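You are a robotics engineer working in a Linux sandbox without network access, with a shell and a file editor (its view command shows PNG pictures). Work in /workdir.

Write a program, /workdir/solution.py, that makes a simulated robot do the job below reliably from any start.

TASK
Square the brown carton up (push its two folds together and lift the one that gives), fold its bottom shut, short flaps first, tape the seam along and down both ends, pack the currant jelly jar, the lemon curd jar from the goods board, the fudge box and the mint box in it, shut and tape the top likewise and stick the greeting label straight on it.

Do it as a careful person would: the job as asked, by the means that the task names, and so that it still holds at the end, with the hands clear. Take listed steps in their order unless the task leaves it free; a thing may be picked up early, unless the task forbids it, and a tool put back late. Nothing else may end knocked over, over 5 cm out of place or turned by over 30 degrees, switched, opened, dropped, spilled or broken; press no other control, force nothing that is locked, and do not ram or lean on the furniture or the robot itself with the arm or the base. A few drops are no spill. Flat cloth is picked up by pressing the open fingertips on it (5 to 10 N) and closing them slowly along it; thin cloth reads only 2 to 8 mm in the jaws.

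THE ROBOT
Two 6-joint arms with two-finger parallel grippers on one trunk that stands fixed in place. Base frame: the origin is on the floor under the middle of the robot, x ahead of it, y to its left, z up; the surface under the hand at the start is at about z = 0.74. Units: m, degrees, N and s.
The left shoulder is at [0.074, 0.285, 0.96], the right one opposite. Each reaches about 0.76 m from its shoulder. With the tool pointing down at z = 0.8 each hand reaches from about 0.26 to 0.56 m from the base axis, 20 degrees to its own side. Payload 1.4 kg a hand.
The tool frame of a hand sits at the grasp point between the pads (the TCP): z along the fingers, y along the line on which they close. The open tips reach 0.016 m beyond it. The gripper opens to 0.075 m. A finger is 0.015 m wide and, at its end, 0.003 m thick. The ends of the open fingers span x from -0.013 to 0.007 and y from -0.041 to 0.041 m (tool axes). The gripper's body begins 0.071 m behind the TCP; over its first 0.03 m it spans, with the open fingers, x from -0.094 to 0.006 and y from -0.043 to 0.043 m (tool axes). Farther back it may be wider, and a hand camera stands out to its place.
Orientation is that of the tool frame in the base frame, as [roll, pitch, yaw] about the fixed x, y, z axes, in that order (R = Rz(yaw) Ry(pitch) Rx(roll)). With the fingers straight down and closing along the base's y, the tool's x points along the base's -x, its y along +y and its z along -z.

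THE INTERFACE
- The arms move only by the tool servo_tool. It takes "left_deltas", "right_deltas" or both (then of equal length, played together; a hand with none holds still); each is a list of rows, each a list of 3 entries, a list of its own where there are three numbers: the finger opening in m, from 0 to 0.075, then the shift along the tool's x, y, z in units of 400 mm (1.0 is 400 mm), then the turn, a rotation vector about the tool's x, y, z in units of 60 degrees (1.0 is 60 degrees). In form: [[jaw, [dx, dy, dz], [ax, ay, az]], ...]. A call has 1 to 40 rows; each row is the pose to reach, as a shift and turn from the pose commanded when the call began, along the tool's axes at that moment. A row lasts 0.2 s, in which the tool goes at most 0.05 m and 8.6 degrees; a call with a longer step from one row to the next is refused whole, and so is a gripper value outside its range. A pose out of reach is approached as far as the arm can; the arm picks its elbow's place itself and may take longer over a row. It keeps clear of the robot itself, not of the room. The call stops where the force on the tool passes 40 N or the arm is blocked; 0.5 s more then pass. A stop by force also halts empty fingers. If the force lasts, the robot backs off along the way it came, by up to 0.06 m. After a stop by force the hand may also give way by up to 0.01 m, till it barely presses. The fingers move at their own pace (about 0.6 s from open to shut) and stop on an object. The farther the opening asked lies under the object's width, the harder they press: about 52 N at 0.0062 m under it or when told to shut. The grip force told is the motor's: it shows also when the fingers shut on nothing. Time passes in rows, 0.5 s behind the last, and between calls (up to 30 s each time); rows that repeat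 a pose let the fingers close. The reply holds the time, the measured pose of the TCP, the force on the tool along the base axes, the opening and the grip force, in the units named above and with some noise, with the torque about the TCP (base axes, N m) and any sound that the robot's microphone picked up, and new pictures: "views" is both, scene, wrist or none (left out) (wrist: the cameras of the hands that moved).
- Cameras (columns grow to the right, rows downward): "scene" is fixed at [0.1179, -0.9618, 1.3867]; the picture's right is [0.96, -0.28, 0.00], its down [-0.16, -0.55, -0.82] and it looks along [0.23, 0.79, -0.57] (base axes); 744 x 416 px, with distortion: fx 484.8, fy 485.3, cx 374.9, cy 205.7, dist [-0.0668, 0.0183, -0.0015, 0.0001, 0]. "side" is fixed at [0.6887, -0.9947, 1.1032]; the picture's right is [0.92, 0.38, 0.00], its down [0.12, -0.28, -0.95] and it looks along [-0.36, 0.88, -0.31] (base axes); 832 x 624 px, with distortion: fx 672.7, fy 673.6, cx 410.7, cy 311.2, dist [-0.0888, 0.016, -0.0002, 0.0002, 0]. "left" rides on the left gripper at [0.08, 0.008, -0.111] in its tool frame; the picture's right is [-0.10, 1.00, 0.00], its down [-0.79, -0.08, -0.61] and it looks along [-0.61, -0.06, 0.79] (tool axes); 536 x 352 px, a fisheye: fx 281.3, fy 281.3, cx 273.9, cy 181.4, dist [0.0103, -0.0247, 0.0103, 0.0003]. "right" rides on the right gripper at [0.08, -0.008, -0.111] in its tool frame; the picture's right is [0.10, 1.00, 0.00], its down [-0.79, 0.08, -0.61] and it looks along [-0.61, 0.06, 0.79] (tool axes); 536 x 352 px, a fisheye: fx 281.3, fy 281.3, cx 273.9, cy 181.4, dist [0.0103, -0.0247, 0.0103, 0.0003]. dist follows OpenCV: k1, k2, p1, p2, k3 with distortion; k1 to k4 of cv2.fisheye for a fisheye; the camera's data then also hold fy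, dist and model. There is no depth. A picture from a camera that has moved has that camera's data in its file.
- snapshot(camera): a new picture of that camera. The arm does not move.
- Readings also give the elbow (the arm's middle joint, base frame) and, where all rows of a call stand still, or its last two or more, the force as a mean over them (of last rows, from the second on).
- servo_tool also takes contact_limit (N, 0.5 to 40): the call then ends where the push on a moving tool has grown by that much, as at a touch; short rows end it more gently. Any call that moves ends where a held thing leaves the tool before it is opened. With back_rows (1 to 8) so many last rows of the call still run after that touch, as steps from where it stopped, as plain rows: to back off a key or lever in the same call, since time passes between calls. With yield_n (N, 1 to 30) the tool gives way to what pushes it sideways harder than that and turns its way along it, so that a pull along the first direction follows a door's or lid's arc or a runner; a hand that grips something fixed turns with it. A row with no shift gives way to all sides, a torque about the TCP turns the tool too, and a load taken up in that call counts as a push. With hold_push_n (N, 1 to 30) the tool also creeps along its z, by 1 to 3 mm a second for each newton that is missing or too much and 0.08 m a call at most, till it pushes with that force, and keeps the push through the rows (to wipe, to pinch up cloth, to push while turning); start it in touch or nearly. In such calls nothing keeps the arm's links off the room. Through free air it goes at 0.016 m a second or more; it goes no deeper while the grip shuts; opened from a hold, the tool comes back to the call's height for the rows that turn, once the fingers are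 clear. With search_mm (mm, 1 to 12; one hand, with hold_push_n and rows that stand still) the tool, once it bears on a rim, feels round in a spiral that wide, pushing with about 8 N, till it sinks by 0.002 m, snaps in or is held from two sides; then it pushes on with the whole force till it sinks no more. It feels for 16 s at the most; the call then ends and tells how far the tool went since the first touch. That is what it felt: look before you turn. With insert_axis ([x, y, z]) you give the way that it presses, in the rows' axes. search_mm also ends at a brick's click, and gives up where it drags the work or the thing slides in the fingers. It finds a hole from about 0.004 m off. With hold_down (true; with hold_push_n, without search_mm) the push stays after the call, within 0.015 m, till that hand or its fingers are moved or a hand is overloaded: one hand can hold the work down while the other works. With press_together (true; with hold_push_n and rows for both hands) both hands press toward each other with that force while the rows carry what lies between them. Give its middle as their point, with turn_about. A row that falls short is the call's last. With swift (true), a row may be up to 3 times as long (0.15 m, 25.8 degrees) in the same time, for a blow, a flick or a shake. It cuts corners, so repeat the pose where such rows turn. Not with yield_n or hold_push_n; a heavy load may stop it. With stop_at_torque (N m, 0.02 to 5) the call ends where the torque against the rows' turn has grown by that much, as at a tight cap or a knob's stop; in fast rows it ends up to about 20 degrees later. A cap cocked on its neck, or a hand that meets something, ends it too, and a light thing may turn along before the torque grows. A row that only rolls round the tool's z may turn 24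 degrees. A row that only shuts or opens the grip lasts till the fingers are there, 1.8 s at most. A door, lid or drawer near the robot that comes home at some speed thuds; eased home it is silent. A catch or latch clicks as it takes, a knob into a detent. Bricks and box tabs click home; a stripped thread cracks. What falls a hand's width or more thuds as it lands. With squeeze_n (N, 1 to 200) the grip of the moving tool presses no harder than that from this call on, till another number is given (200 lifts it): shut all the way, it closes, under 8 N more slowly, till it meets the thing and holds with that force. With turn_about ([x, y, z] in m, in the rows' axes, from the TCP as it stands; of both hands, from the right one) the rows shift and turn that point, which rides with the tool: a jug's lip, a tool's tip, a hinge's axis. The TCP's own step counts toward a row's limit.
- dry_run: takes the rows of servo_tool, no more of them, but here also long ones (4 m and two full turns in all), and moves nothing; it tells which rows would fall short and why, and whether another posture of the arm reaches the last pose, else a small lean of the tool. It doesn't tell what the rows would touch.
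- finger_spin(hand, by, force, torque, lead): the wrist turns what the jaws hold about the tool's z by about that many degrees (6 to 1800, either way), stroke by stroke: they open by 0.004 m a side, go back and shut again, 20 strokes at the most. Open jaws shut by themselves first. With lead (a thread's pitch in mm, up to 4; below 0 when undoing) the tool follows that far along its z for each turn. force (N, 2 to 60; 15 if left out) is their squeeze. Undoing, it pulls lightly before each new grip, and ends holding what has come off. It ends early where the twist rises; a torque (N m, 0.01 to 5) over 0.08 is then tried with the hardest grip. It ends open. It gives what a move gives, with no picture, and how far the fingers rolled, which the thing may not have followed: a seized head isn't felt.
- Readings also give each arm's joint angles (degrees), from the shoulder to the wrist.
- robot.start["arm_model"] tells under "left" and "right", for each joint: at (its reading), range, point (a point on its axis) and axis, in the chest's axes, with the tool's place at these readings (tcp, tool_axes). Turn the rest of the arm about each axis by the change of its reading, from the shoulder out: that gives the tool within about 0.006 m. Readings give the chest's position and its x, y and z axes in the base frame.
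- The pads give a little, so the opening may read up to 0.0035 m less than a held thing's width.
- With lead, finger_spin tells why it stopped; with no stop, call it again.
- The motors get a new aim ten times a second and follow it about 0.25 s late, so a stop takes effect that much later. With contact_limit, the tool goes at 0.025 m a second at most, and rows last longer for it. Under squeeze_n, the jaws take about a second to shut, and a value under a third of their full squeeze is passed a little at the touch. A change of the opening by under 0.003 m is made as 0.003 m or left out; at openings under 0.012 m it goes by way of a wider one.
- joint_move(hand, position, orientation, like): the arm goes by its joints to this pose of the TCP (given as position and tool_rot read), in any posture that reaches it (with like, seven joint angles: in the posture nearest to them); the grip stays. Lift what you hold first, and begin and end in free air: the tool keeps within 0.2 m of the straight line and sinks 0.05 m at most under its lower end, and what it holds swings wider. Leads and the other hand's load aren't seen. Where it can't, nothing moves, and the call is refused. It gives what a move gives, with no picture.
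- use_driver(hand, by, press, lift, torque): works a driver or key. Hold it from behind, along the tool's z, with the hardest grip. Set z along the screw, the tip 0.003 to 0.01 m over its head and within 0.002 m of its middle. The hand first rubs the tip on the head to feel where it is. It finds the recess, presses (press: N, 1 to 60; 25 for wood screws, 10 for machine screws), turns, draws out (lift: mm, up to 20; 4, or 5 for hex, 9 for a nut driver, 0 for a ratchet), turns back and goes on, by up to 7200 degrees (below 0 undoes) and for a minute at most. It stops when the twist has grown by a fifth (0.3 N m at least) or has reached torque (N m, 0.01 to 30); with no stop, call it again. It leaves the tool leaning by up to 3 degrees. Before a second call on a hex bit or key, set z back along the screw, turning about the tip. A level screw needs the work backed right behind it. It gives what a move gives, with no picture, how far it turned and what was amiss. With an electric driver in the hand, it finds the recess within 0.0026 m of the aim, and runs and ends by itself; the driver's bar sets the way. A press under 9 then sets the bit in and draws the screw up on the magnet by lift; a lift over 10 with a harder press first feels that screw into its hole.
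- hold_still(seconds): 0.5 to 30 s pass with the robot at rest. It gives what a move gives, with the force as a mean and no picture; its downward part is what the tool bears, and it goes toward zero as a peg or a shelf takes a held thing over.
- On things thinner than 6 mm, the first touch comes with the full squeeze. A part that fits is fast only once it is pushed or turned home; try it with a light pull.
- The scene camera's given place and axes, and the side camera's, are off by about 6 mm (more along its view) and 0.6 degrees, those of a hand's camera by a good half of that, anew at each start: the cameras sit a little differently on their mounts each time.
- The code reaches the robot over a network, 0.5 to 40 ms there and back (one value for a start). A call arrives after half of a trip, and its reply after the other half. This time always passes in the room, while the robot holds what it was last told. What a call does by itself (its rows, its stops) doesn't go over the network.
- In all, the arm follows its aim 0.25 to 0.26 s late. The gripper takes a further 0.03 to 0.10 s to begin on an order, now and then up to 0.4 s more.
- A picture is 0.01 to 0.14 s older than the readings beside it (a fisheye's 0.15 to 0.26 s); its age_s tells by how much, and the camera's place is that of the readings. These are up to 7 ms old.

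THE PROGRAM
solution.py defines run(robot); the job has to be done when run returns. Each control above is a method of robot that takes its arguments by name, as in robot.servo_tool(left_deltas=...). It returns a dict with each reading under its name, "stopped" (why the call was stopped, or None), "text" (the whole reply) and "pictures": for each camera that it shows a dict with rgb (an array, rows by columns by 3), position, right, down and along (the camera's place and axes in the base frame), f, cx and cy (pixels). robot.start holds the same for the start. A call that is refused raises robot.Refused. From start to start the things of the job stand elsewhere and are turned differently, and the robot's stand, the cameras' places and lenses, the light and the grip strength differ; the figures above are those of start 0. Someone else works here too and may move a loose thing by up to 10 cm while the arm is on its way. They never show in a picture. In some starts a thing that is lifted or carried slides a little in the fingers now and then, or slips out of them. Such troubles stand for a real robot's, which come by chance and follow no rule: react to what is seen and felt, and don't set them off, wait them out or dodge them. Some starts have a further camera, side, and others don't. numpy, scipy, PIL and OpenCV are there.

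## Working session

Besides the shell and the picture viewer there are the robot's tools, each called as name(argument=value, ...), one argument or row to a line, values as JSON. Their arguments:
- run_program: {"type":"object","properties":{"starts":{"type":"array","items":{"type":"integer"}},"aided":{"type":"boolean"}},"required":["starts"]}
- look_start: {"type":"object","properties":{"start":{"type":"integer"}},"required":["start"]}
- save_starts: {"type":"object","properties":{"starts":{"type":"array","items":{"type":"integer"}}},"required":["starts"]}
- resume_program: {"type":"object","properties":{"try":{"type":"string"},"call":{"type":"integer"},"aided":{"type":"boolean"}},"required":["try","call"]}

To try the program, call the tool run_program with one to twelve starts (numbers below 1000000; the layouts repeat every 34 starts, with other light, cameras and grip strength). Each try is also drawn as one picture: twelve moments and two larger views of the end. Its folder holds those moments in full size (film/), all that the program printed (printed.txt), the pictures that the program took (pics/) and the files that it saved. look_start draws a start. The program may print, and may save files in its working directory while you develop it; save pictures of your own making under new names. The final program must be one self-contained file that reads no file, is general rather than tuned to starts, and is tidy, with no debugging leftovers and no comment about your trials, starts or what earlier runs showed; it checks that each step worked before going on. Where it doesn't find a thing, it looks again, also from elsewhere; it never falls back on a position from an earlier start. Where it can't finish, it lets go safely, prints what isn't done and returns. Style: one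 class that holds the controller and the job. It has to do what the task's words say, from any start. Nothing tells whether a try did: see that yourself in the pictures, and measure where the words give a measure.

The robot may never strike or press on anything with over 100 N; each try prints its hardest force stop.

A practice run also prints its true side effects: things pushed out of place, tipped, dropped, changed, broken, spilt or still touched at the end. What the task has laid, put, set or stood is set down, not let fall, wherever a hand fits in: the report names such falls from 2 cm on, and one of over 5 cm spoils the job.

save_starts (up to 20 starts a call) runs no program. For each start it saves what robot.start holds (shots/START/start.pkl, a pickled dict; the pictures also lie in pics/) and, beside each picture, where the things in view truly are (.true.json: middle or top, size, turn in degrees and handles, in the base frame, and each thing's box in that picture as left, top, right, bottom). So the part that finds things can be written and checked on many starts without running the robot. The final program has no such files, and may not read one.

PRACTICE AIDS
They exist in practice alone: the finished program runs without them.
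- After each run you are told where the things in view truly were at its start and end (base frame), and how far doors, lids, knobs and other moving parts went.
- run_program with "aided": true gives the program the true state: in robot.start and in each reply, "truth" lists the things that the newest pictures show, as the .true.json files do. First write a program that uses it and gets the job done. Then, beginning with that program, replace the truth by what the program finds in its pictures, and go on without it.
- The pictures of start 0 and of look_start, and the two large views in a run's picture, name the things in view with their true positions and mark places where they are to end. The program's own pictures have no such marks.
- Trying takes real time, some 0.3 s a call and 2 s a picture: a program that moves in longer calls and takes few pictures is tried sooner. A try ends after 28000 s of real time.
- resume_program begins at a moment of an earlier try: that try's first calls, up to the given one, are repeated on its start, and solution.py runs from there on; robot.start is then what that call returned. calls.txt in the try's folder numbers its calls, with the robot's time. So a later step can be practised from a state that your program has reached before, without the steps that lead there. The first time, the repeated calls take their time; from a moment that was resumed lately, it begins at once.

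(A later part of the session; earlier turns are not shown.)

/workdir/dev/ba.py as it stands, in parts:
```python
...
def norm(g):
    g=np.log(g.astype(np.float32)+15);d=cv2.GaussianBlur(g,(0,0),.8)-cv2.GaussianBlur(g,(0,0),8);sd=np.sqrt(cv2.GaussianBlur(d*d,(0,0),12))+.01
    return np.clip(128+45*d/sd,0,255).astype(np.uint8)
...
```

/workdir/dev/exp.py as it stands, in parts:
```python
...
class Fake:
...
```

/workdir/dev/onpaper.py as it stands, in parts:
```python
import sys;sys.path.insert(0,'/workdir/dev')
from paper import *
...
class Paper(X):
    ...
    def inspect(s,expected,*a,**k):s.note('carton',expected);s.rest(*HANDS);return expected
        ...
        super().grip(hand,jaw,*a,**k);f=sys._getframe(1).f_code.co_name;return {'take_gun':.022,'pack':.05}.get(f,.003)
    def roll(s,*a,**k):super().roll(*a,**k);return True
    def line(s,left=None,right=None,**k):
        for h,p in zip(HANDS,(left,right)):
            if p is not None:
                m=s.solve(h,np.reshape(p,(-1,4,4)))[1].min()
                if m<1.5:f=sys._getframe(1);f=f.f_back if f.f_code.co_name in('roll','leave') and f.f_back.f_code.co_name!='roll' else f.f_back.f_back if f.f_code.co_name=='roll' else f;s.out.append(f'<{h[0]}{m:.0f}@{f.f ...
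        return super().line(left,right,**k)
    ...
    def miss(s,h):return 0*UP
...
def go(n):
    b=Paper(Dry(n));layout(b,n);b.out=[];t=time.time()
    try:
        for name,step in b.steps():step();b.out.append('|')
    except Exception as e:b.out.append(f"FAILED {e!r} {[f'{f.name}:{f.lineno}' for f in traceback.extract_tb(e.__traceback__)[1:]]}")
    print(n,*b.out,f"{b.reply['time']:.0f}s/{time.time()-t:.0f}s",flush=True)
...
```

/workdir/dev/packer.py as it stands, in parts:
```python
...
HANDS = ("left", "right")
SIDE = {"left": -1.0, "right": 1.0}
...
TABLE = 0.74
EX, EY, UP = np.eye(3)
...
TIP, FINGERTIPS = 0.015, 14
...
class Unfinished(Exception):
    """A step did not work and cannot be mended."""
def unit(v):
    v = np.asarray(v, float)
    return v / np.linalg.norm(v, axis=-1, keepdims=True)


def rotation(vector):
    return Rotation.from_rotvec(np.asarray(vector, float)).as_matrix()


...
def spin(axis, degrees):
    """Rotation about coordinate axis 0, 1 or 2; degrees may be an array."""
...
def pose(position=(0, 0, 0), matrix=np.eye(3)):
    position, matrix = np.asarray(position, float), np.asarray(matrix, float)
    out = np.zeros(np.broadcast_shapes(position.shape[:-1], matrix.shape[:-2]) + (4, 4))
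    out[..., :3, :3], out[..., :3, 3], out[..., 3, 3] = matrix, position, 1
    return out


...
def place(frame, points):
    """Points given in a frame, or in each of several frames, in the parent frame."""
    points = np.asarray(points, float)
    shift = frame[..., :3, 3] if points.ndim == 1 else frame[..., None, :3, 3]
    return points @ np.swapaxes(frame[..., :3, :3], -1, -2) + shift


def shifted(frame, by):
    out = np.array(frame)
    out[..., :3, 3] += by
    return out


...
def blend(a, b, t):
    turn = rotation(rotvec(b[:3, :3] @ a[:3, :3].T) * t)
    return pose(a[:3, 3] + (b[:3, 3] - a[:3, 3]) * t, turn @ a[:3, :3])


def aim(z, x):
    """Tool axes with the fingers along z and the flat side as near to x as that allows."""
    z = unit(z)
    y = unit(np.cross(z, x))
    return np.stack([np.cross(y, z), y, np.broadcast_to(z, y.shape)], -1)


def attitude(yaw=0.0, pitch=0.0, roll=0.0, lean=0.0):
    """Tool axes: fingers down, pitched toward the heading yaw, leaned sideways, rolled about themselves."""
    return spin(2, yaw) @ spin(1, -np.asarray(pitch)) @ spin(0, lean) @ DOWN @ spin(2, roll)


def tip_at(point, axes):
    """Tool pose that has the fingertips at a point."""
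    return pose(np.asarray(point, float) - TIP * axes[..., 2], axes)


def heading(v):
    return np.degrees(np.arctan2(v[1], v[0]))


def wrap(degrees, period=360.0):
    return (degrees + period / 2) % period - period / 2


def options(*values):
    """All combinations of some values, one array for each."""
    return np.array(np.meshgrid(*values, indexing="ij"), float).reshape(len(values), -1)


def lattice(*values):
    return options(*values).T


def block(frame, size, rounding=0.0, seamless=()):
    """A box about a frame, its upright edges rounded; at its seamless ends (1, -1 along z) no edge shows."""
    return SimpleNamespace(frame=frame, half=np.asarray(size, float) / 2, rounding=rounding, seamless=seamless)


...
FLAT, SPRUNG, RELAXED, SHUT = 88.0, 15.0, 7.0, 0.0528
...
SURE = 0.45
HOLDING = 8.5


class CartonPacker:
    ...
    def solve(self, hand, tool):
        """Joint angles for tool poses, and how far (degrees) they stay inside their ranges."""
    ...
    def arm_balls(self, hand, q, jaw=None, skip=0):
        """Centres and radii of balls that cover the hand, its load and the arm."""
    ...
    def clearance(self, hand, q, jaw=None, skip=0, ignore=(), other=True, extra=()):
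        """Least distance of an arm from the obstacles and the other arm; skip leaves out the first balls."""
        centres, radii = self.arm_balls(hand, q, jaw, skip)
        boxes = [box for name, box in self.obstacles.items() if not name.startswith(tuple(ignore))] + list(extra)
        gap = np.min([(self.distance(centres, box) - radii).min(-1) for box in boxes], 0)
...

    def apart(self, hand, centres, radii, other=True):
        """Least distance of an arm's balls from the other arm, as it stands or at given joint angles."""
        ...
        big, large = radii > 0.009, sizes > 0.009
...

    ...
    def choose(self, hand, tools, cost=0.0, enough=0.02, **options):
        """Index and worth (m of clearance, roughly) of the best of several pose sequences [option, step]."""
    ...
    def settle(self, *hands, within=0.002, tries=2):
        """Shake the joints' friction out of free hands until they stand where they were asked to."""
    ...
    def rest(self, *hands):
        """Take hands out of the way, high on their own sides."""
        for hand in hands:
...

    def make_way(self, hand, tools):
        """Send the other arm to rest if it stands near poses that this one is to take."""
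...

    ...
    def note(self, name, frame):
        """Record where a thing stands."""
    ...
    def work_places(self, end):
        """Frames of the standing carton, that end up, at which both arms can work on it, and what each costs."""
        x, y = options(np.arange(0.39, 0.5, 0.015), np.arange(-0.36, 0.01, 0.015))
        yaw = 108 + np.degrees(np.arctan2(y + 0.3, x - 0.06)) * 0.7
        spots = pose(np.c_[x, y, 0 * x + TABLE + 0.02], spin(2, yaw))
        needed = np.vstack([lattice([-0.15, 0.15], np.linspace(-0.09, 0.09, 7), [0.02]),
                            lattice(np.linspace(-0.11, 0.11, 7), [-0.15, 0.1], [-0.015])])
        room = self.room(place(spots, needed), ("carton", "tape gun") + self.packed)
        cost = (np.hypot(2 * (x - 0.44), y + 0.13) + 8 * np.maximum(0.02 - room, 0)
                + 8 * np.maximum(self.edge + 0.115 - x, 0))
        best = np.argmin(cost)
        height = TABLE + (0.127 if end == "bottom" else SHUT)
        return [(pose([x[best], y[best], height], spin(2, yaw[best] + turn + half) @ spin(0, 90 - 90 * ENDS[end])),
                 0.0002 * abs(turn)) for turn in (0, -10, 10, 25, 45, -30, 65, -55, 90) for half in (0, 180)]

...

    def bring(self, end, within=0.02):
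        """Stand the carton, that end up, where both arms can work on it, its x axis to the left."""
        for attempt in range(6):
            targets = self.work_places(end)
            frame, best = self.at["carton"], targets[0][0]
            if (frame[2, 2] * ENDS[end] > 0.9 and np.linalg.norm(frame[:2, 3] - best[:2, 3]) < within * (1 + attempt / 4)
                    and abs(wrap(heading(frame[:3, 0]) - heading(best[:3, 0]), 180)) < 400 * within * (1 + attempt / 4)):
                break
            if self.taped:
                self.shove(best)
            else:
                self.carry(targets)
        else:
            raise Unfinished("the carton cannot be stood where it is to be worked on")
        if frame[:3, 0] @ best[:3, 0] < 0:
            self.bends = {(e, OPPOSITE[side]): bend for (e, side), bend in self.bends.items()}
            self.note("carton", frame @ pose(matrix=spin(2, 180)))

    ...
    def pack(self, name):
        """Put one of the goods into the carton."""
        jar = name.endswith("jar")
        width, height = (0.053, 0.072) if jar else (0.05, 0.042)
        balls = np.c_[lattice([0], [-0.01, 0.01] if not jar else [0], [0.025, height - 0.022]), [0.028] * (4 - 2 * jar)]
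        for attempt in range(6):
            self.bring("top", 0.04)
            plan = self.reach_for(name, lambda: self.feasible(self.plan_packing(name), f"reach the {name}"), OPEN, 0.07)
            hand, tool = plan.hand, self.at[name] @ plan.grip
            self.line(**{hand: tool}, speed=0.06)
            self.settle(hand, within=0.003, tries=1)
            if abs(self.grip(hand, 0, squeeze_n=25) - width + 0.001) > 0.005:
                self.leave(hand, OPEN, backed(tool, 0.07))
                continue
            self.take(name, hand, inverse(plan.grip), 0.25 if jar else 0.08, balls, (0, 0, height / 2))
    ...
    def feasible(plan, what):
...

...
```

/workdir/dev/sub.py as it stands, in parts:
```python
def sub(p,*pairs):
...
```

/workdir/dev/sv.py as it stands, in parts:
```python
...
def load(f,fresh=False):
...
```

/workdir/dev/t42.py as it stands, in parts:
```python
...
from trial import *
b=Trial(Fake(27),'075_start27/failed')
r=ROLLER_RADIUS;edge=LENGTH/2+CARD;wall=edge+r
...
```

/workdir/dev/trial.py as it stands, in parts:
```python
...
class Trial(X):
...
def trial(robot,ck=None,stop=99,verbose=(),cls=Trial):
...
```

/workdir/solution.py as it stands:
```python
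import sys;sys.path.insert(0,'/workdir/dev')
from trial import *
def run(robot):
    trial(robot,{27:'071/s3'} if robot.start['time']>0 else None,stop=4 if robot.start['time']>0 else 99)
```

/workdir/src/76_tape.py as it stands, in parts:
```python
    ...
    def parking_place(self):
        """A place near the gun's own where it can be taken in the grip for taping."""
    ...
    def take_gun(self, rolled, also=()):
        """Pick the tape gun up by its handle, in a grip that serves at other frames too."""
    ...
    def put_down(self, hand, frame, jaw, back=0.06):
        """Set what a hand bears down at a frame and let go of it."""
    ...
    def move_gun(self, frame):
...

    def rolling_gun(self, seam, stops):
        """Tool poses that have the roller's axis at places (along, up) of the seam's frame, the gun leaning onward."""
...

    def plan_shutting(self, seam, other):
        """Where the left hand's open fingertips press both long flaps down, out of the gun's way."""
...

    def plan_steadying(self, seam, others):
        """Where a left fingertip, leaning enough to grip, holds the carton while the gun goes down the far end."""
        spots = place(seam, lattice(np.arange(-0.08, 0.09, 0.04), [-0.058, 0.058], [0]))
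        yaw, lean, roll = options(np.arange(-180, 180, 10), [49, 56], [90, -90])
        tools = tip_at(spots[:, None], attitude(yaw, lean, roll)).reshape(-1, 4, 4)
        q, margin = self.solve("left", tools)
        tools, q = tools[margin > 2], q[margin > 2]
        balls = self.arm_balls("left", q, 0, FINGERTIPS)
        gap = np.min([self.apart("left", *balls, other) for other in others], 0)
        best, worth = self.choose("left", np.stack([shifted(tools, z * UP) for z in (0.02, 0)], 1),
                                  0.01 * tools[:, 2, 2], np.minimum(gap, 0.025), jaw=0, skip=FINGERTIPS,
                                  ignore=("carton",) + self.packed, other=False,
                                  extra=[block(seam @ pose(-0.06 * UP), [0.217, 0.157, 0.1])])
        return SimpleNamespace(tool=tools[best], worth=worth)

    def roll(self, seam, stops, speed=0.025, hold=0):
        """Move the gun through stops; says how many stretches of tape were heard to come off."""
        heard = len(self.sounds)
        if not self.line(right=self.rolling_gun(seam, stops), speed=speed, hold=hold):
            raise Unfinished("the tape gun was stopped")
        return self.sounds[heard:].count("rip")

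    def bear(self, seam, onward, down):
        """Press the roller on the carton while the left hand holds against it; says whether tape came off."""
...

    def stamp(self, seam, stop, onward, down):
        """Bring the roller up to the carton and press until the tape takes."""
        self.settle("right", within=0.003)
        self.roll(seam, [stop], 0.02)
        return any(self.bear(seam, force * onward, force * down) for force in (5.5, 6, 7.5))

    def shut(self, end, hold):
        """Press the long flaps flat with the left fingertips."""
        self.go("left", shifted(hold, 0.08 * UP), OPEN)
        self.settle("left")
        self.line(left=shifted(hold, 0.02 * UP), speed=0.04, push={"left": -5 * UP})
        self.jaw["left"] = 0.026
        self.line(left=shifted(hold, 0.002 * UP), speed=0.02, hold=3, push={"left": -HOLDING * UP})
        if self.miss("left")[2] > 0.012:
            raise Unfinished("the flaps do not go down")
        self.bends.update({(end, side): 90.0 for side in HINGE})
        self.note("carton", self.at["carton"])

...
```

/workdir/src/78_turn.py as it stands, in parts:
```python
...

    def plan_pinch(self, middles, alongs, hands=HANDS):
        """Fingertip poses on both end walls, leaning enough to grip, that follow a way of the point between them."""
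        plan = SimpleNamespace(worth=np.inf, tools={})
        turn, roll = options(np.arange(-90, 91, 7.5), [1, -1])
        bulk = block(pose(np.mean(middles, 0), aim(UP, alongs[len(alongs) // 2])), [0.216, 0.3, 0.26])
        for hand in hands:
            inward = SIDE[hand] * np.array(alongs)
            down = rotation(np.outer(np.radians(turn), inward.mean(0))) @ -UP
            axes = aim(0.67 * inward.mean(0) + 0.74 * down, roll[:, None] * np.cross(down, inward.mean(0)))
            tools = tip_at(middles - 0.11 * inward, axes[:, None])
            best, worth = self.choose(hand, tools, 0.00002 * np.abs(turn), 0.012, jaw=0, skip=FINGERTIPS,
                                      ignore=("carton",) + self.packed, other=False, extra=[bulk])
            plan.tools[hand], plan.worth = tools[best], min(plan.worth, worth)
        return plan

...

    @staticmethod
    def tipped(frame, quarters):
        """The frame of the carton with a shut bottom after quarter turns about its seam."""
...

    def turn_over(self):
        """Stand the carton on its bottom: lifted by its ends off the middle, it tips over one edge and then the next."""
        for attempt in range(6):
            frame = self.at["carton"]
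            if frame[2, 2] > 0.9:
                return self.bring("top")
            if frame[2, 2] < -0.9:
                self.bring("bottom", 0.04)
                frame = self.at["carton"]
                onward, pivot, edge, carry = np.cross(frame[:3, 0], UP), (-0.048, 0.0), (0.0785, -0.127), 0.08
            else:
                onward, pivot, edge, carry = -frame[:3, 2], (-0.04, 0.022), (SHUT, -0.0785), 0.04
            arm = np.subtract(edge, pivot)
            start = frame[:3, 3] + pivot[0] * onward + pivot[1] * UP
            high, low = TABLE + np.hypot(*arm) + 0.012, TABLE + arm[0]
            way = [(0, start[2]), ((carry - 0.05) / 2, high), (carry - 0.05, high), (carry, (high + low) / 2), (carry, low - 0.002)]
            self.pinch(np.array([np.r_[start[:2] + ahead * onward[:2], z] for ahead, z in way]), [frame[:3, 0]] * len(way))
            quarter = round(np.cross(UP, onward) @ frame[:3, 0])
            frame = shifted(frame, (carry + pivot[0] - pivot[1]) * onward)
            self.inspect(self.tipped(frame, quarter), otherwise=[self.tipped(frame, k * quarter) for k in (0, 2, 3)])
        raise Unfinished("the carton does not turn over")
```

```bash
cd /workdir
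python3 - <<'EOF'
import re
s=open('/workdir/src/76_tape.py').read()
a=s.index('    def plan_steadying');b=s.index('    def roll(')
s=s[:a]+'''    def plan_steadying(self, seam, others):
        """Where a left fingertip, leaning enough to grip, holds the carton down beside the gun's way."""
        spots = place(seam, lattice(np.arange(-0.06, 0.081, 0.02), [-0.05], [0]))
        yaw, lean, roll = options(np.arange(-180, 180, 10), [49, 55, 61], [90, -90])
        tools = tip_at(spots[:, None], attitude(yaw, lean, roll)).reshape(-1, 4, 4)
        q, margin = self.solve("left", tools)
        tools, q = tools[margin > 2], q[margin > 2]
        balls = self.arm_balls("left", q, 0, FINGERTIPS)
        gap = np.min([self.apart("left", *balls, other) for other in others], 0)
        cost = 0.02 * tools[:, 2, 2] + 0.03 * np.linalg.norm(tools[:, :3, 3] - seam[:3, 3], axis=1) - np.minimum(gap, 0.03)
        best, worth = self.choose("left", np.stack([shifted(tools, z * UP) for z in (0.02, 0)], 1), cost, 0.012, jaw=0,
                                  skip=FINGERTIPS, ignore=("carton",) + self.packed, other=False,
                                  extra=[block(seam @ pose(-0.06 * UP), [0.217, 0.157, 0.1])])
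        return SimpleNamespace(tool=tools[best], worth=min(worth, gap[best]))

'''+s[b:]
a=s.index('    def shut(self')
s=s[:a]+'''    def tack(self, end):
        """Press the long flaps flat and fix them with a short strip, since tape takes only on a shut carton."""
        seam, r = self.seam(end), ROLLER_RADIUS
        start, stop = (-SEAM_END, r, FIRST_LEAN), (0.0, r, FIRST_LEAN)
        hold = self.plan_shutting(seam, self.solve("right", self.rolling_gun(seam, [stop]))[0][0]).tool
        self.go("left", shifted(hold, 0.08 * UP), OPEN)
        self.settle("left")
        self.line(left=shifted(hold, 0.02 * UP), speed=0.04, push={"left": -5 * UP})
        self.jaw["left"] = 0.026
        self.line(left=shifted(hold, 0.002 * UP), speed=0.02, hold=3, push={"left": -HOLDING * UP})
        if self.miss("left")[2] > 0.012:
            raise Unfinished("the flaps do not go down")
        self.bends.update({(end, side): 90.0 for side in HINGE})
        self.note("carton", self.at["carton"])
        self.go("right", self.rolling_gun(seam, [np.add(start, [0, 0.016, 0])])[0])
        self.stamp(seam, start, 0, 1)
        self.bear(seam, 0.8, 7)
        stretches = self.roll(seam, [stop])
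        self.bear(seam, 0, 0)
        self.roll(seam, [(-0.02, r + 0.03, FIRST_LEAN), (-0.1, r + 0.09, FIRST_LEAN)], 0.1)
        self.line(left=shifted(hold, 0.012 * UP), speed=0.02, push={"left": 0 * UP})
        self.line(left=shifted(hold, 0.06 * UP))
        return stretches >= 3

    def lay_tape(self, end):
        """Run the gun up one end wall, along the seam and down the other, and cut; says whether all was laid."""
        seam, r, first, last = self.seam(end), ROLLER_RADIUS, FIRST_LEAN, LAST_LEAN
        wall, onward, deep, high = LENGTH / 2 + CARD + r, seam[:3, 0], -0.046, -0.011
        along = [(-0.02, r, first + 5), (0.04, r, 35), (SEAM_END, r, last - 4)]
        others = self.solve("right", self.rolling_gun(seam, along + [(wall + 0.012, r, last), (wall, deep, last)]))[0]
        steady = self.plan_steadying(seam, others).tool
        self.go("right", self.rolling_gun(seam, [(-wall - 0.015, deep, first)])[0])
        self.go("left", shifted(steady, 0.02 * UP), 0)
        self.line(left=steady, speed=0.025)
        self.lean(left=-HOLDING * UP)
        rising = self.stamp(seam, (-wall, deep, first), 1, 0)
        heard = len(self.sounds)
        for more in (0, 0.004, 0.008):
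            rising += self.roll(seam, [(-wall, high + more, first)], 0.02, 1) if rising < 3 else 0
        seam = shifted(seam, np.clip(self.miss("right") @ onward - 0.003, -0.01, 0.015) * onward)
        self.bear(seam, 0, 0)
        self.roll(seam, [(-wall - 0.006, high, first), (-wall - 0.002, r + 0.004, first), (-SEAM_END, r + 0.012, first)], 0.04)
        self.stamp(seam, (-SEAM_END, r, first), 0, 1)
        self.bear(seam, 0.8, 7)
        self.roll(seam, along, hold=1)
        self.bear(seam, 0, 0)
        self.roll(seam, [(SEAM_END + 0.005, r + 0.005, last), (wall + 0.012, r, last), (wall + 0.012, high, last)], 0.04)
        sinking = self.stamp(seam, (wall, high, last), -1, 0)
        seam = shifted(seam, np.clip(self.miss("right") @ onward + 0.003, -0.015, 0.01) * onward)
        for more in (0, 0.005):
            sinking += self.roll(seam, [(wall, deep - more, last)], 0.02, 1) if sinking < 3 else 0
        whole = min(rising, sinking) >= 3 and "snap" not in self.sounds[heard:]
        heard = len(self.sounds)
        for lean in (40, 34, 28, 22):
            self.roll(seam, [(wall + 0.0003 * (42 - lean), deep, lean)], 0.02, 1)
            if "snap" in self.sounds[heard:]:
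                break
        self.bear(seam, 0, 0)
        self.roll(seam, [(wall + 0.025, deep, 35), (wall + 0.025, 0.04, 35)], 0.06)
        self.lean(left=0 * UP)
        self.line(left=shifted(steady, 0.025 * UP))
        return whole

    def tape(self, end):
        """Shut an end's folded flaps and tape them."""
        self.rest("left")
        if self.gun_home is None:
            self.gun_home = self.at["tape gun"]
            self.move_gun(self.parking_place())
        for attempt in range(2):
            parked = self.at["tape gun"]
            self.take_gun(True)
            self.bearing["right"] = place(self.load["right"].frame, ROLLER)
            whole = (end in self.taped or self.tack(end)) and self.lay_tape(end)
            self.rest("left")
            self.put_down("right", parked, 0.05)
            self.taped += (end,)
            self.inspect(self.at["carton"])
            if whole:
                return
            self.bring(end, 0.04)
        raise Unfinished(f"the tape does not hold on the {end}")
'''
s=s.replace('''        """Bring the roller up to the carton and press until the tape takes."""
        self.settle("right", within=0.003)
        self.roll(seam, [stop], 0.02)
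        return any(self.bear(seam, force * onward, force * down) for force in (5.5, 6, 7.5))''','''        """Bring the roller up to the carton and press until the tape takes: 1 if it does, else 0."""
        self.settle("right", within=0.003)
        self.roll(seam, [stop], 0.02)
        return int(any(self.bear(seam, force * onward, force * down) for force in (5.5, 7)))''')
open('/workdir/src/76_tape.py','w').write(s)
import sys;sys.path.insert(0,'/workdir/dev')
from sub import sub
sub('00_','HOLDING = 8.5\n','HOLDING = 8.5\nSEAM_END, FIRST_LEAN, LAST_LEAN = 0.097, 15, 50\n')
sub('72_','yaw = 108 +','yaw = 117 +')
EOF
cat dev/sub.py; sed -i "s/def roll(s,\*a,\*\*k):super().roll(\*a,\*\*k);return True/def roll(s,*a,**k):super().roll(*a,**k);return 3/" dev/onpaper.py
cd dev; (OMP_NUM_THREADS=1 python3 onpaper.py 27 0 2 > ../tmp/a.txt 2>&1 & sleep 2; OMP_NUM_THREADS=1 python3 onpaper.py 3 18 32 > ../tmp/b.txt 2>&1; wait); cat ../tmp/a.txt ../tmp/b.txt
```

```text
def sub(p,*pairs):
    p=p if '/' in p else __import__('glob').glob(f'/workdir/src/{p}*')[0];s=open(p).read()
    for a,b in zip(pairs[::2],pairs[1::2]):
        assert s.count(a)==1,(p,s.count(a),a);s=s.replace(a,b)
    open(p,'w').write(s)
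27 | squa8 | carrR10 | creaR8 creaR7 hold8 long12 long12 | gunR12 gunR12 shut11 stea12 | pinc-234 <r-6@1901> FAILED Unfinished("a place is out of the right arm's reach") ['turn_over:1936', 'pinch:1901', 'line:29', 'line:557'] 376s/23s
0 | drag squa6 | carrR10 | creaR9 creaR7 hold8 long12 long12 | gunR12 gunR12 shut11 stea12 | pinc-210 <r-8@1901> FAILED Unfinished("a place is out of the right arm's reach") ['turn_over:1936', 'pinch:1901', 'line:29', 'line:557'] 398s/30s
2 | squa8 | carrR10 | creaR8 creaR7 hold8 long12 long12 | gunR12 gunR12 shut11 stea12 | pinc-234 <r-6@1901> FAILED Unfinished("a place is out of the right arm's reach") ['turn_over:1936', 'pinch:1901', 'line:29', 'line:557'] 375s/18s
3 | squa8 | carrR10 | creaR8 creaR7 hold8 long12 long12 | gunR12 gunR12 shut11 stea12 | pinc-232 <r-6@1901> <r-5@1901> <r1@1901> <r-2@1903> pinc-4 | packR8 | packR4 | packL8 packR3 | packL8 packR-5 | creaR12 creaR0 hold8 long-1 long12 | gunR12 shut11 stea12 | labeL6 | gunR12 | | 926s/85s
18 | drag drag squa6 | carrR10 | creaR8 creaR7 hold8 long12 long12 | gunR12 gunR11 shut11 stea12 | pinc-223 <r-2@1901> <r-1@1901> pinc1 | packR8 | packL8 packR1 | packL8 packR3 | packL8 packR-5 | creaR12 creaR0 hold8 long-4 long12 | gunR11 shut11 stea12 | labeL6 | gunR12 | | 972s/86s
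32 | squa8 | carrR10 | creaR8 creaR7 hold8 long12 long12 | gunR12 gunR12 shut11 stea12 | pinc-223 <r-2@1901> <r-1@1901> pinc1 | packL5 | packL8 packR1 | packL8 packR-4 | packL3 packR-5 | creaR12 creaR0 hold8 long-4 long12 | gunR12 shut11 stea12 | labeL6 | gunR12 | | 934s/77s
```

```bash
cd /workdir; cat > dev/t43.py <<'EOF'
import sys;sys.path.insert(0,'/workdir/dev')
from trial import *
b=Trial(Fake(27),'075_start27/failed');b.load['right']=None
for h in HANDS:b.offset[h]*=0;b.stand[h]=np.eye(4)
b.obstacles={k:v for k,v in b.obstacles.items() if k.startswith(('table','plate','left s','right s','mast'))}
def marg(middles,alongs,lean):
    turn, roll = options(np.arange(-90, 91, 7.5), [1, -1]);o=[]
    bulk = block(pose(np.mean(middles, 0), aim(UP, alongs[len(alongs) // 2])), [0.216, 0.3, 0.26])
    for hand in HANDS:
        inward = SIDE[hand] * np.array(alongs)
        down = rotation(np.outer(np.radians(turn), inward.mean(0))) @ -UP
        axes = aim(np.cos(np.radians(lean)) * inward.mean(0) + np.sin(np.radians(lean)) * down, roll[:, None] * np.cross(down, inward.mean(0)))
        tools = tip_at(middles - 0.11 * inward, axes[:, None])
        q,m=b.solve(hand,tools);m=m.min(1);c=b.clearance(hand,q,0,FINGERTIPS,other=False).min(1)
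        k=np.argmax(np.where(c>.008,m,-99));o.append(m[k] if c[k]>.008 else -99)
    return '%3.0f/%-3.0f'%tuple(o)
for x in (.40,.43,.46,.49):
  for y in (-.09,-.15,-.21):
    o=''
    for hd in (100,110,120,130,140):
        ax=spin(2,hd)[:,0];onward=np.cross(ax,UP);o+=f'|{hd}:'
        c=np.array([x,y,TABLE+.127])
        pivot, edge, carry = (-0.048, 0.0), (0.0785, -0.127), 0.08
        for st in (0,1):
            arm = np.subtract(edge, pivot);start = c + pivot[0] * onward + pivot[1] * UP
            high, low = TABLE + np.hypot(*arm) + 0.012, TABLE + arm[0]
            way = [(0, start[2]), ((carry - 0.05) / 2, high), (carry - 0.05, high), (carry, (high + low) / 2), (carry, low - 0.002)]
            o+=' '+marg(np.array([np.r_[start[:2] + ahead * onward[:2], z] for ahead, z in way]),[ax]*5,float(sys.argv[1]))
            c=c+(carry+pivot[0]-pivot[1])*onward;c[2]=TABLE+.0785
            pivot, edge, carry =(-0.04, 0.022), (SHUT, -0.0785), 0.04
    print(x,y,o,flush=True)
EOF
cd dev; (OMP_NUM_THREADS=1 python3 t43.py 48 > ../tmp/a.txt &  OMP_NUM_THREADS=1 python3 t43.py 54 > ../tmp/b.txt; wait); cat ../tmp/a.txt; echo; cat ../tmp/b.txt; cat ../runs/064_start3/solution.py
```

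```text
0.4 -0.09 |100:  47/32   49/34 |110:  44/28   48/31 |120:  39/24   43/25 |130:  36/15   34/20 |140:  37/2    37/10 
0.4 -0.15 |100:  52/28   56/31 |110:  49/24   53/28 |120:  45/15   45/20 |130:  45/6    44/14 |140:  48/-11  47/-4 
0.4 -0.21 |100:  61/24   62/28 |110:  53/15   56/20 |120:  41/7    41/15 |130:  50/-8   50/-1 |140:  53/-24  53/-16
0.43 -0.09 |100:  49/32   51/33 |110:  48/28   51/28 |120:  44/21   47/24 |130:  40/13   39/15 |140:  41/-3   38/4  
0.43 -0.15 |100:  55/28   58/31 |110:  54/24   57/25 |120:  48/15   49/20 |130:  43/3    43/11 |140:  50/-18  48/-11
0.43 -0.21 |100:  63/24   65/28 |110:  59/15   60/20 |120:  44/6    51/14 |130:  47/-12  47/-5 |140:  58/-53  58/-46
0.46 -0.09 |100:  51/32   54/32 |110:  52/26   54/28 |120:  48/20   51/22 |130:  44/10   44/15 |140:  45/-12  42/-9 
0.46 -0.15 |100:  59/28   60/29 |110:  58/23   62/24 |120:  53/15   54/18 |130:  42/-1   46/7  |140:  52/-56  51/-49
0.46 -0.21 |100:  61/24   66/26 |110:  62/15   64/20 |120:  51/4    54/12 |130:  45/-19  45/-12|140:  57/-97  57/-90
0.49 -0.09 |100:  53/30   57/32 |110:  56/25   57/25 |120:  52/15   55/18 |130:  49/7    48/7  |140:  44/-61  44/-62
0.49 -0.15 |100:  61/28   62/29 |110:  61/20   65/24 |120:  57/12   58/15 |130:  45/-6   48/1  |140:  50/-99  50/-96
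0.49 -0.21 |100:  62/24   65/24 |110:  66/15   69/20 |120:  53/2    56/10 |130:  43/-58  45/-52|140:  55/-99  55/-99

0.4 -0.09 |100:  52/38   53/39 |110:  49/34   54/37 |120:  43/28   46/33 |130:  35/23   36/26 |140:  43/13   41/18 
0.4 -0.15 |100:  57/33   61/37 |110:  53/28   55/33 |120:  45/23   47/28 |130:  42/14   42/19 |140:  51/1    50/10 
0.4 -0.21 |100:  63/28   66/33 |110:  54/23   58/28 |120:  41/16   42/21 |130:  47/3    47/12 |140:  56/-12  57/-4 
0.43 -0.09 |100:  54/38   57/38 |110:  53/34   56/34 |120:  47/28   50/29 |130:  39/21   43/23 |140:  45/12   43/14 
0.43 -0.15 |100:  61/34   62/37 |110:  56/28   59/33 |120:  48/23   52/27 |130:  41/12   41/18 |140:  52/-3   52/5  
0.43 -0.21 |100:  63/28   67/33 |110:  57/23   60/28 |120:  45/13   48/19 |130:  45/1    45/9  |140:  56/-18  56/-10
0.46 -0.09 |100:  56/36   60/38 |110:  57/32   59/34 |120:  51/26   54/29 |130:  43/18   47/21 |140:  44/10   44/12 
0.46 -0.15 |100:  60/34   64/35 |110:  61/28   63/30 |120:  52/23   55/23 |130:  41/12   43/16 |140:  49/-10  49/-2 
0.46 -0.21 |100:  63/28   66/33 |110:  60/23   62/27 |120:  48/12   51/18 |130:  43/-2   43/6  |140:  54/-45  54/-37
0.49 -0.09 |100:  59/37   62/37 |110:  61/31   62/31 |120:  55/24   58/24 |130:  46/12   50/16 |140:  42/4    42/6  
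0.49 -0.15 |100:  59/34   65/34 |110:  63/29   66/29 |120:  54/18   58/23 |130:  43/11   45/12 |140:  47/-41  47/-39
0.49 -0.21 |100:  62/29   65/32 |110:  61/23   64/24 |120:  50/12   53/18 |130:  41/-7   43/0  |140:  52/-89  52/-81
import sys;sys.path.insert(0,'/workdir/dev')
from exp import *
def stage(b,B,pivot,edge,carry,yaw=0):
    "quarter turn away from the robot; pivot and edge in (far, up) from the carton's middle"
    m=B[:3,0];far=np.cross(m,UP);c=B[:3,3]+pivot[0]*far+pivot[1]*UP
    d=np.array(edge)-pivot;top=TABLE+np.hypot(*d)+.012;end=TABLE+d[0]
    way=[c,np.r_[c[:2],top]+(carry-.05)*far*.5,np.r_[c[:2],top]+(carry-.05)*far,np.r_[c[:2],(top+end)/2]+carry*far,np.r_[c[:2],end-.002]+carry*far]
    keep=dict(b.obstacles);b.clear();R={}
    for h in HANDS:
        n=SIDE[h]*m;g=np.array(np.meshgrid(np.arange(-90,91,7.5),[1,-1],indexing='ij')).reshape(2,-1)
        t=np.cos(np.radians(g[0]))[:,None]*-UP+np.sin(np.radians(g[0]))[:,None]*far
        Rs=aim(.67*n+.74*t,g[1][:,None]*np.cross(t,n));T=np.stack([tip_at(p-.11*n,Rs) for p in way],1)
        i,v=b.choose(h,T,0,enough=.012,jaw=0,skip=14,other=False,extra=[block(pose(c+.04*far,aim(UP,n)),[.216,.3,.26])]);R[h]=Rs[i];print(h,g[:,i],round(v,4),b.solve(h,T[i])[1].round())
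    b.obstacles=keep
    T=lambda ps,gap=0:{h:[tip_at(p-SIDE[h]*(.11+gap)*m,R[h]) for p in ps] for h in HANDS}
    def hinge(t):
        b.snap('side');b.box();print(t,*[(place(inverse(b.B)@b.tool(h),[0,0,TIP])*1e3).round().tolist() for h in HANDS],'theta',np.degrees(np.arctan2(-b.B[:3,2]@far,-b.B[2,2])).round())
    for h in HANDS:b.go(h,T([c],.018)[h][0],0)
    b.settle(*HANDS);b.line(**T([c]),speed=.02);b.lean(left=-8*m,right=8*m);hinge('pinch')
    for k in range(1,5):b.line(**T(way[k:k+1]),speed=.04,push={h:8*SIDE[h]*m+.5*UP*(k<3) for h in HANDS});hinge(k)
    b.lean(left=0*m,right=0*m);b.line(**T(way[-1:],.018),speed=.04);hinge('free')
    turn=rotation(np.radians(90)*np.cross(UP,far));return pose(way[-1]+.002*UP+turn@(B[:3,3]-c),turn@B[:3,:3])
def run(robot):
    b=X(robot,'053_start3/taped')
    B=stage(b,b.B,np.array([-.045,.015]),[.0785,-.127],.08);print(B[:3,3]);b.ck('side');b.B=B;b.plates(B,0,b.ang)
    B=stage(b,B,np.array([-.04,.022]),[.0528,-.0785],.04);print(B[:3,3]);b.ck('up')
```

```bash
cd /workdir/dev; python3 - <<'EOF'
s=open('t43.py').read()
a=s.index('for x in (.40')
s=s[:a]+'''
for x in (.40,.43,.46,.49,.52):
  for y in (-.09,-.15,-.21):
    o=''
    for hd in (110,120,130,140,150):
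        ax=spin(2,hd)[:,0];onward=np.cross(ax,UP);o+=f'|{hd}:'
        for z in (.847,.81):o+=' '+marg(np.array([[x,y,z]]),[ax],float(sys.argv[1]))
    print(x,y,o,flush=True)
'''
open('t44.py','w').write(s)
EOF
(OMP_NUM_THREADS=1 python3 t44.py 48 > ../tmp/a.txt &  OMP_NUM_THREADS=1 python3 t44.py 53 > ../tmp/b.txt; wait); cat ../tmp/a.txt; echo; cat ../tmp/b.txt
```

```text
0.4 -0.09 |110:  50/31   48/34 |120:  45/28   44/29 |130:  35/22   34/25 |140:  42/17   40/20 |150:  48/-7   46/-3 
0.4 -0.15 |110:  55/28   55/32 |120:  46/25   45/26 |130:  45/20   43/24 |140:  51/2    50/7  |150:  52/-20  52/-16
0.4 -0.21 |110:  58/25   57/29 |120:  47/22   43/24 |130:  53/6    53/11 |140:  57/-11  56/-7 |150:  55/-51  55/-47
0.43 -0.09 |110:  53/31   51/31 |120:  49/26   49/28 |130:  41/20   39/21 |140:  42/11   41/14 |150:  50/-39  49/-37
0.43 -0.15 |110:  59/28   59/30 |120:  50/22   50/24 |130:  46/18   46/21 |140:  52/-6   50/-2 |150:  56/-65  56/-62
0.43 -0.21 |110:  62/24   60/25 |120:  53/20   53/23 |130:  51/1    51/5  |140:  61/-31  59/-28|150:  59/-97  59/-93
0.46 -0.09 |110:  56/29   54/31 |120:  53/24   53/25 |130:  45/15   43/20 |140:  44/1    42/4  |150:  52/-88  52/-86
0.46 -0.15 |110:  64/28   62/28 |120:  55/20   53/23 |130:  48/13   48/17 |140:  53/-33  52/-31|150:  60/-99  59/-99
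0.46 -0.21 |110:  66/23   66/24 |120:  56/17   56/21 |130:  48/-7   48/-3 |140:  60/-75  60/-72|150:  62/-99  62/-99
0.49 -0.09 |110:  59/29   59/29 |120:  57/21   57/24 |130:  49/12   48/12 |140:  48/-41  47/-45|150:  52/-99  51/-99
0.49 -0.15 |110:  67/24   65/28 |120:  59/19   58/20 |130:  50/7    50/9  |140:  53/-78  53/-77|150:  61/-99  61/-99
0.49 -0.21 |110:  70/20   68/24 |120:  58/15   58/17 |130:  47/-36  47/-34|140:  58/-99  58/-99|150:  66/-99  66/-99
0.52 -0.09 |110:  63/26   63/26 |120:  61/16   61/19 |130:  54/11   53/11 |140:  46/-90  46/-93|150:  54/-99  53/-99
0.52 -0.15 |110:  70/24   68/24 |120:  63/15   63/15 |130:  53/-27  53/-31|140:  51/-99  51/-99|150:  62/-99  62/-99
0.52 -0.21 |110:  68/20   70/20 |120:  61/11   61/13 |130:  49/-77  49/-77|140:  56/-99  56/-99|150:  68/-99  68/-99

0.4 -0.09 |110:  55/36   52/38 |120:  48/32   47/36 |130:  40/27   38/30 |140:  45/20   44/23 |150:  52/8    50/13 
0.4 -0.15 |110:  57/34   56/36 |120:  49/28   47/32 |130:  46/23   46/26 |140:  53/15   52/20 |150:  54/-4   53/0  
0.4 -0.21 |110:  60/31   59/32 |120:  45/23   42/28 |130:  51/18   51/22 |140:  60/1    59/6  |150:  57/-18  57/-13
0.43 -0.09 |110:  57/36   55/36 |120:  52/32   51/32 |130:  44/26   42/27 |140:  45/18   44/18 |150:  55/-2   53/2  
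0.43 -0.15 |110:  61/32   59/36 |120:  53/27   52/30 |130:  44/21   44/23 |140:  53/9    53/14 |150:  58/-26  57/-22
0.43 -0.21 |110:  62/28   62/32 |120:  51/23   51/25 |130:  48/14   48/19 |140:  60/-7   60/-2 |150:  60/-61  60/-55
0.46 -0.09 |110:  60/34   58/36 |120:  56/28   54/32 |130:  48/22   46/24 |140:  48/18   46/18 |150:  54/-41  53/-43
0.46 -0.15 |110:  64/32   63/32 |120:  57/27   56/27 |130:  45/18   45/20 |140:  54/1    54/5  |150:  62/-72  60/-68
0.46 -0.21 |110:  64/27   64/30 |120:  53/21   53/23 |130:  46/10   46/14 |140:  58/-35  58/-30|150:  64/-99  64/-99
0.49 -0.09 |110:  63/33   63/33 |120:  60/28   58/28 |130:  53/17   50/17 |140:  46/10   46/9  |150:  55/-90  53/-92
0.49 -0.15 |110:  68/31   68/32 |120:  60/23   60/27 |130:  48/17   48/17 |140:  51/-33  51/-34|150:  63/-99  62/-99
0.49 -0.21 |110:  66/27   66/27 |120:  56/17   56/22 |130:  45/3    45/6  |140:  55/-77  55/-74|150:  66/-99  66/-99
0.52 -0.09 |110:  67/30   67/32 |120:  63/24   61/24 |130:  55/12   55/12 |140:  44/-38  44/-43|150:  56/-99  56/-99
0.52 -0.15 |110:  71/28   71/28 |120:  62/18   62/22 |130:  50/14   50/14 |140:  49/-79  49/-81|150:  60/-99  60/-99
0.52 -0.21 |110:  64/23   66/26 |120:  58/12   58/16 |130:  47/-32  47/-35|140:  53/-99  53/-99|150:  63/-99  63/-99
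```

```bash
cd /workdir; python3 - <<'EOF'
import sys;sys.path.insert(0,'/workdir/dev')
from sub import sub
sub('72_','yaw = 117 +','yaw = 114.5 +',
'''    def bring(self, end, within=0.02):''','''    def bring(self, end, within=0.02, degrees=7):''',
'''180)) < 400 * within * (1 + attempt / 4)):''','''180)) < degrees * (1 + attempt / 4)):''',
'''            if self.taped:
''','''            if max(self.bends["bottom", side] for side in HINGE) > 30:
''')
sub('74_','self.bring(end, 0.04)','self.bring(end, 0.04, 14)')
sub('76_','''        self.rest("left")
        if self.gun_home is None:''','''        self.rest("left")
        if self.gun_home is None:''','''        for attempt in range(2):
            parked''','''        for attempt in range(2):
            self.bring(end, 0.03, 6)
            parked''','''                return
            self.bring(end, 0.04)
''','''                return
''','[49, 55, 61]','[49, 53]')
sub('80_','self.bring("top", 0.04)','self.bring("top", 0.04, 14)')
sub('82_','self.bring("top", 0.04)','self.bring("top", 0.04, 14)')
s=open('/workdir/src/78_turn.py').read()
a=s.index('    def plan_pinch');b=s.index('    @staticmethod\n    def tipped')
s=s[:a]+'''    def plan_pinch(self, middles, alongs):
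        """Fingertip poses on both end walls, leaning enough to grip, that follow a way of the point between them."""
        plan = SimpleNamespace(worth=np.inf, tools={}, middles=middles, alongs=alongs)
        turn, roll, lean = options(np.arange(-90, 91, 7.5), [1, -1], np.radians([48, 53]))
        bulk = block(pose(np.mean(middles, 0), aim(UP, alongs[len(alongs) // 2])), [0.216, 0.3, 0.26])
        for hand in HANDS:
            inward = SIDE[hand] * np.array(alongs)
            down = spin(0, turn) @ -UP
            axes = aim(np.outer(np.cos(lean), EX) + np.sin(lean)[:, None] * down, roll[:, None] * np.cross(down, EX))
            tools = tip_at(middles - 0.11 * inward, aim(UP, inward) @ axes[:, None])
            best, worth = self.choose(hand, tools, 0.00002 * np.abs(turn) + 0.02 * lean, 0.01, jaw=0, skip=FINGERTIPS,
                                      ignore=("carton",) + self.packed, other=False, extra=[bulk])
            plan.tools[hand], plan.worth = tools[best], min(plan.worth, worth)
        return plan

    def pinch(self, plan):
        """Press a fingertip on each end wall and move the carton by them."""
        tools, middles, alongs = self.feasible(plan, "hold the carton by its ends").tools, plan.middles, plan.alongs
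        self.make_way("left", tools["left"])
        for hand in HANDS:
            self.go(hand, shifted(tools[hand][0], -0.018 * SIDE[hand] * alongs[0]), 0)
        self.settle(*HANDS)
        self.line(*(tools[h][0] for h in HANDS), speed=0.02)
        self.lean(**{h: 8 * SIDE[h] * alongs[0] for h in HANDS})
        for k in range(1, len(middles)):
            lift = 0.5 * UP * (middles[k][2] > middles[k - 1][2] - 0.001)
            self.line(*(tools[h][k] for h in HANDS), speed=0.04, push={h: 8 * SIDE[h] * alongs[k] + lift for h in HANDS})
        self.lean(left=0 * UP, right=0 * UP)
        self.line(*(shifted(tools[h][-1], -0.02 * SIDE[h] * alongs[-1]) for h in HANDS), speed=0.04)

    def shove(self, target):
        """Slide the standing carton toward a frame, turning it by 30 degrees at most."""
        frame = self.at["carton"]
        turn = np.clip(wrap(heading(target[:3, 0]) - heading(frame[:3, 0]), 180), -30, 30)
        goal = pose(np.r_[target[:2, 3], frame[2, 3]], spin(2, turn) @ frame[:3, :3])
        way = np.array([blend(frame, goal, t) for t in (0, 0.5, 1)])
        along = way[:, :3, 0] * np.sign(frame[1, 0]) * [1, 1, 0]
        self.pinch(self.plan_pinch(way[:, :3, 3] - 0.02 * abs(frame[2, 2]) * UP, unit(along)))
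        self.inspect(goal)

'''+s[b:]
a=s.index('    def turn_over')
s=s[:a]+'''    def turn_over(self):
        """Stand the carton on its bottom: lifted by its ends off the middle, it tips over one edge and then the next."""
        for attempt in range(7):
            frame, home = self.at["carton"], self.work_places("top")[0][0]
            if frame[2, 2] > 0.9:
                return self.bring("top")
            along = unit(frame[:3, 0] * np.sign(frame[1, 0]) * [1, 1, 0])
            if frame[2, 2] < -0.9:
                onward, pivot, edge, carry = np.cross(along, UP), (-0.048, 0.0), (0.0785, -0.127), 0.08
            else:
                onward, pivot, edge, carry = -frame[:3, 2], (-0.04, 0.022), (SHUT, -0.0785), 0.04
            arm = np.subtract(edge, pivot)
            start = frame[:3, 3] + pivot[0] * onward + pivot[1] * UP
            high, low = TABLE + np.hypot(*arm) + 0.012, TABLE + arm[0]
            way = [(0, start[2]), ((carry - 0.05) / 2, high), (carry - 0.05, high), (carry, (high + low) / 2), (carry, low - 0.002)]
            plan = self.plan_pinch(np.array([np.r_[start[:2] + ahead * onward[:2], z] for ahead, z in way]), [along] * len(way))
            if plan.worth < 0.003 or np.linalg.norm((frame - home)[:2, 3]) > 0.06:
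                self.shove(home @ pose(matrix=spin(2, -14)))
                continue
            self.pinch(plan)
            quarter = round(np.cross(UP, onward) @ frame[:3, 0])
            frame = shifted(frame, (carry + pivot[0] - pivot[1]) * onward)
            self.inspect(self.tipped(frame, quarter), otherwise=[self.tipped(frame, k * quarter) for k in (0, 2, 3)])
        raise Unfinished("the carton does not turn over")
'''
open('/workdir/src/78_turn.py','w').write(s)
EOF
cd dev; (OMP_NUM_THREADS=1 python3 onpaper.py 27 0 > ../tmp/a.txt 2>&1 & sleep 2; OMP_NUM_THREADS=1 python3 onpaper.py 3 18 > ../tmp/b.txt 2>&1; wait); cat ../tmp/a.txt ../tmp/b.txt
```

```text
27 | squa8 | carrR10 | creaR8 creaR7 hold8 long12 long12 | gunR12 gunR12 shut11 stea12 | pinc4 pinc10 | packR8 | packR1 | packL7 packR3 | packL8 packR-5 | creaR12 creaR0 hold8 long3 long12 | gunR12 shut11 stea12 | labeL6 | gunR12 | | 919s/43s
0 | drag squa6 | carrR10 | creaR10 creaR7 hold8 long12 long12 | gunR12 gunR12 shut11 stea12 | pinc6 pinc10 | packR7 | packR3 | packR-5 | packR-5 | pinc5 creaR12 creaR0 hold8 long-15 long0 | gunR12 shut11 stea12 | labeL6 | gunR12 | | 933s/48s
3 | squa8 | carrR10 | creaR8 creaR7 hold8 long12 long12 | gunR12 gunR12 shut11 stea12 | pinc6 pinc10 | packR8 | packR3 | packL8 packR3 | packL8 packR-5 | creaR12 creaR0 hold8 long3 long12 | gunR12 shut11 stea12 | labeL6 | gunR12 | | 924s/62s
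18 | drag drag squa6 | carrR10 | creaR8 creaR7 hold8 long12 long12 | gunR12 gunR11 shut11 stea12 | pinc10 pinc10 | packR8 | packL8 packR1 | packL8 packR3 | packL8 packR-5 | creaR12 creaR0 hold8 long-5 long12 | gunR11 shut11 stea12 | labeL6 | gunR12 | | 973s/78s
```

```bash
cd /workdir; cat > solution.py <<'EOF'
import sys;sys.path.insert(0,'/workdir/dev')
from trial import *
def run(robot):
    trial(robot,{27:'071/s3'} if robot.start['time']>0 else None,verbose=('tack','lay_tape'))
EOF
```

```text
(no output)
```

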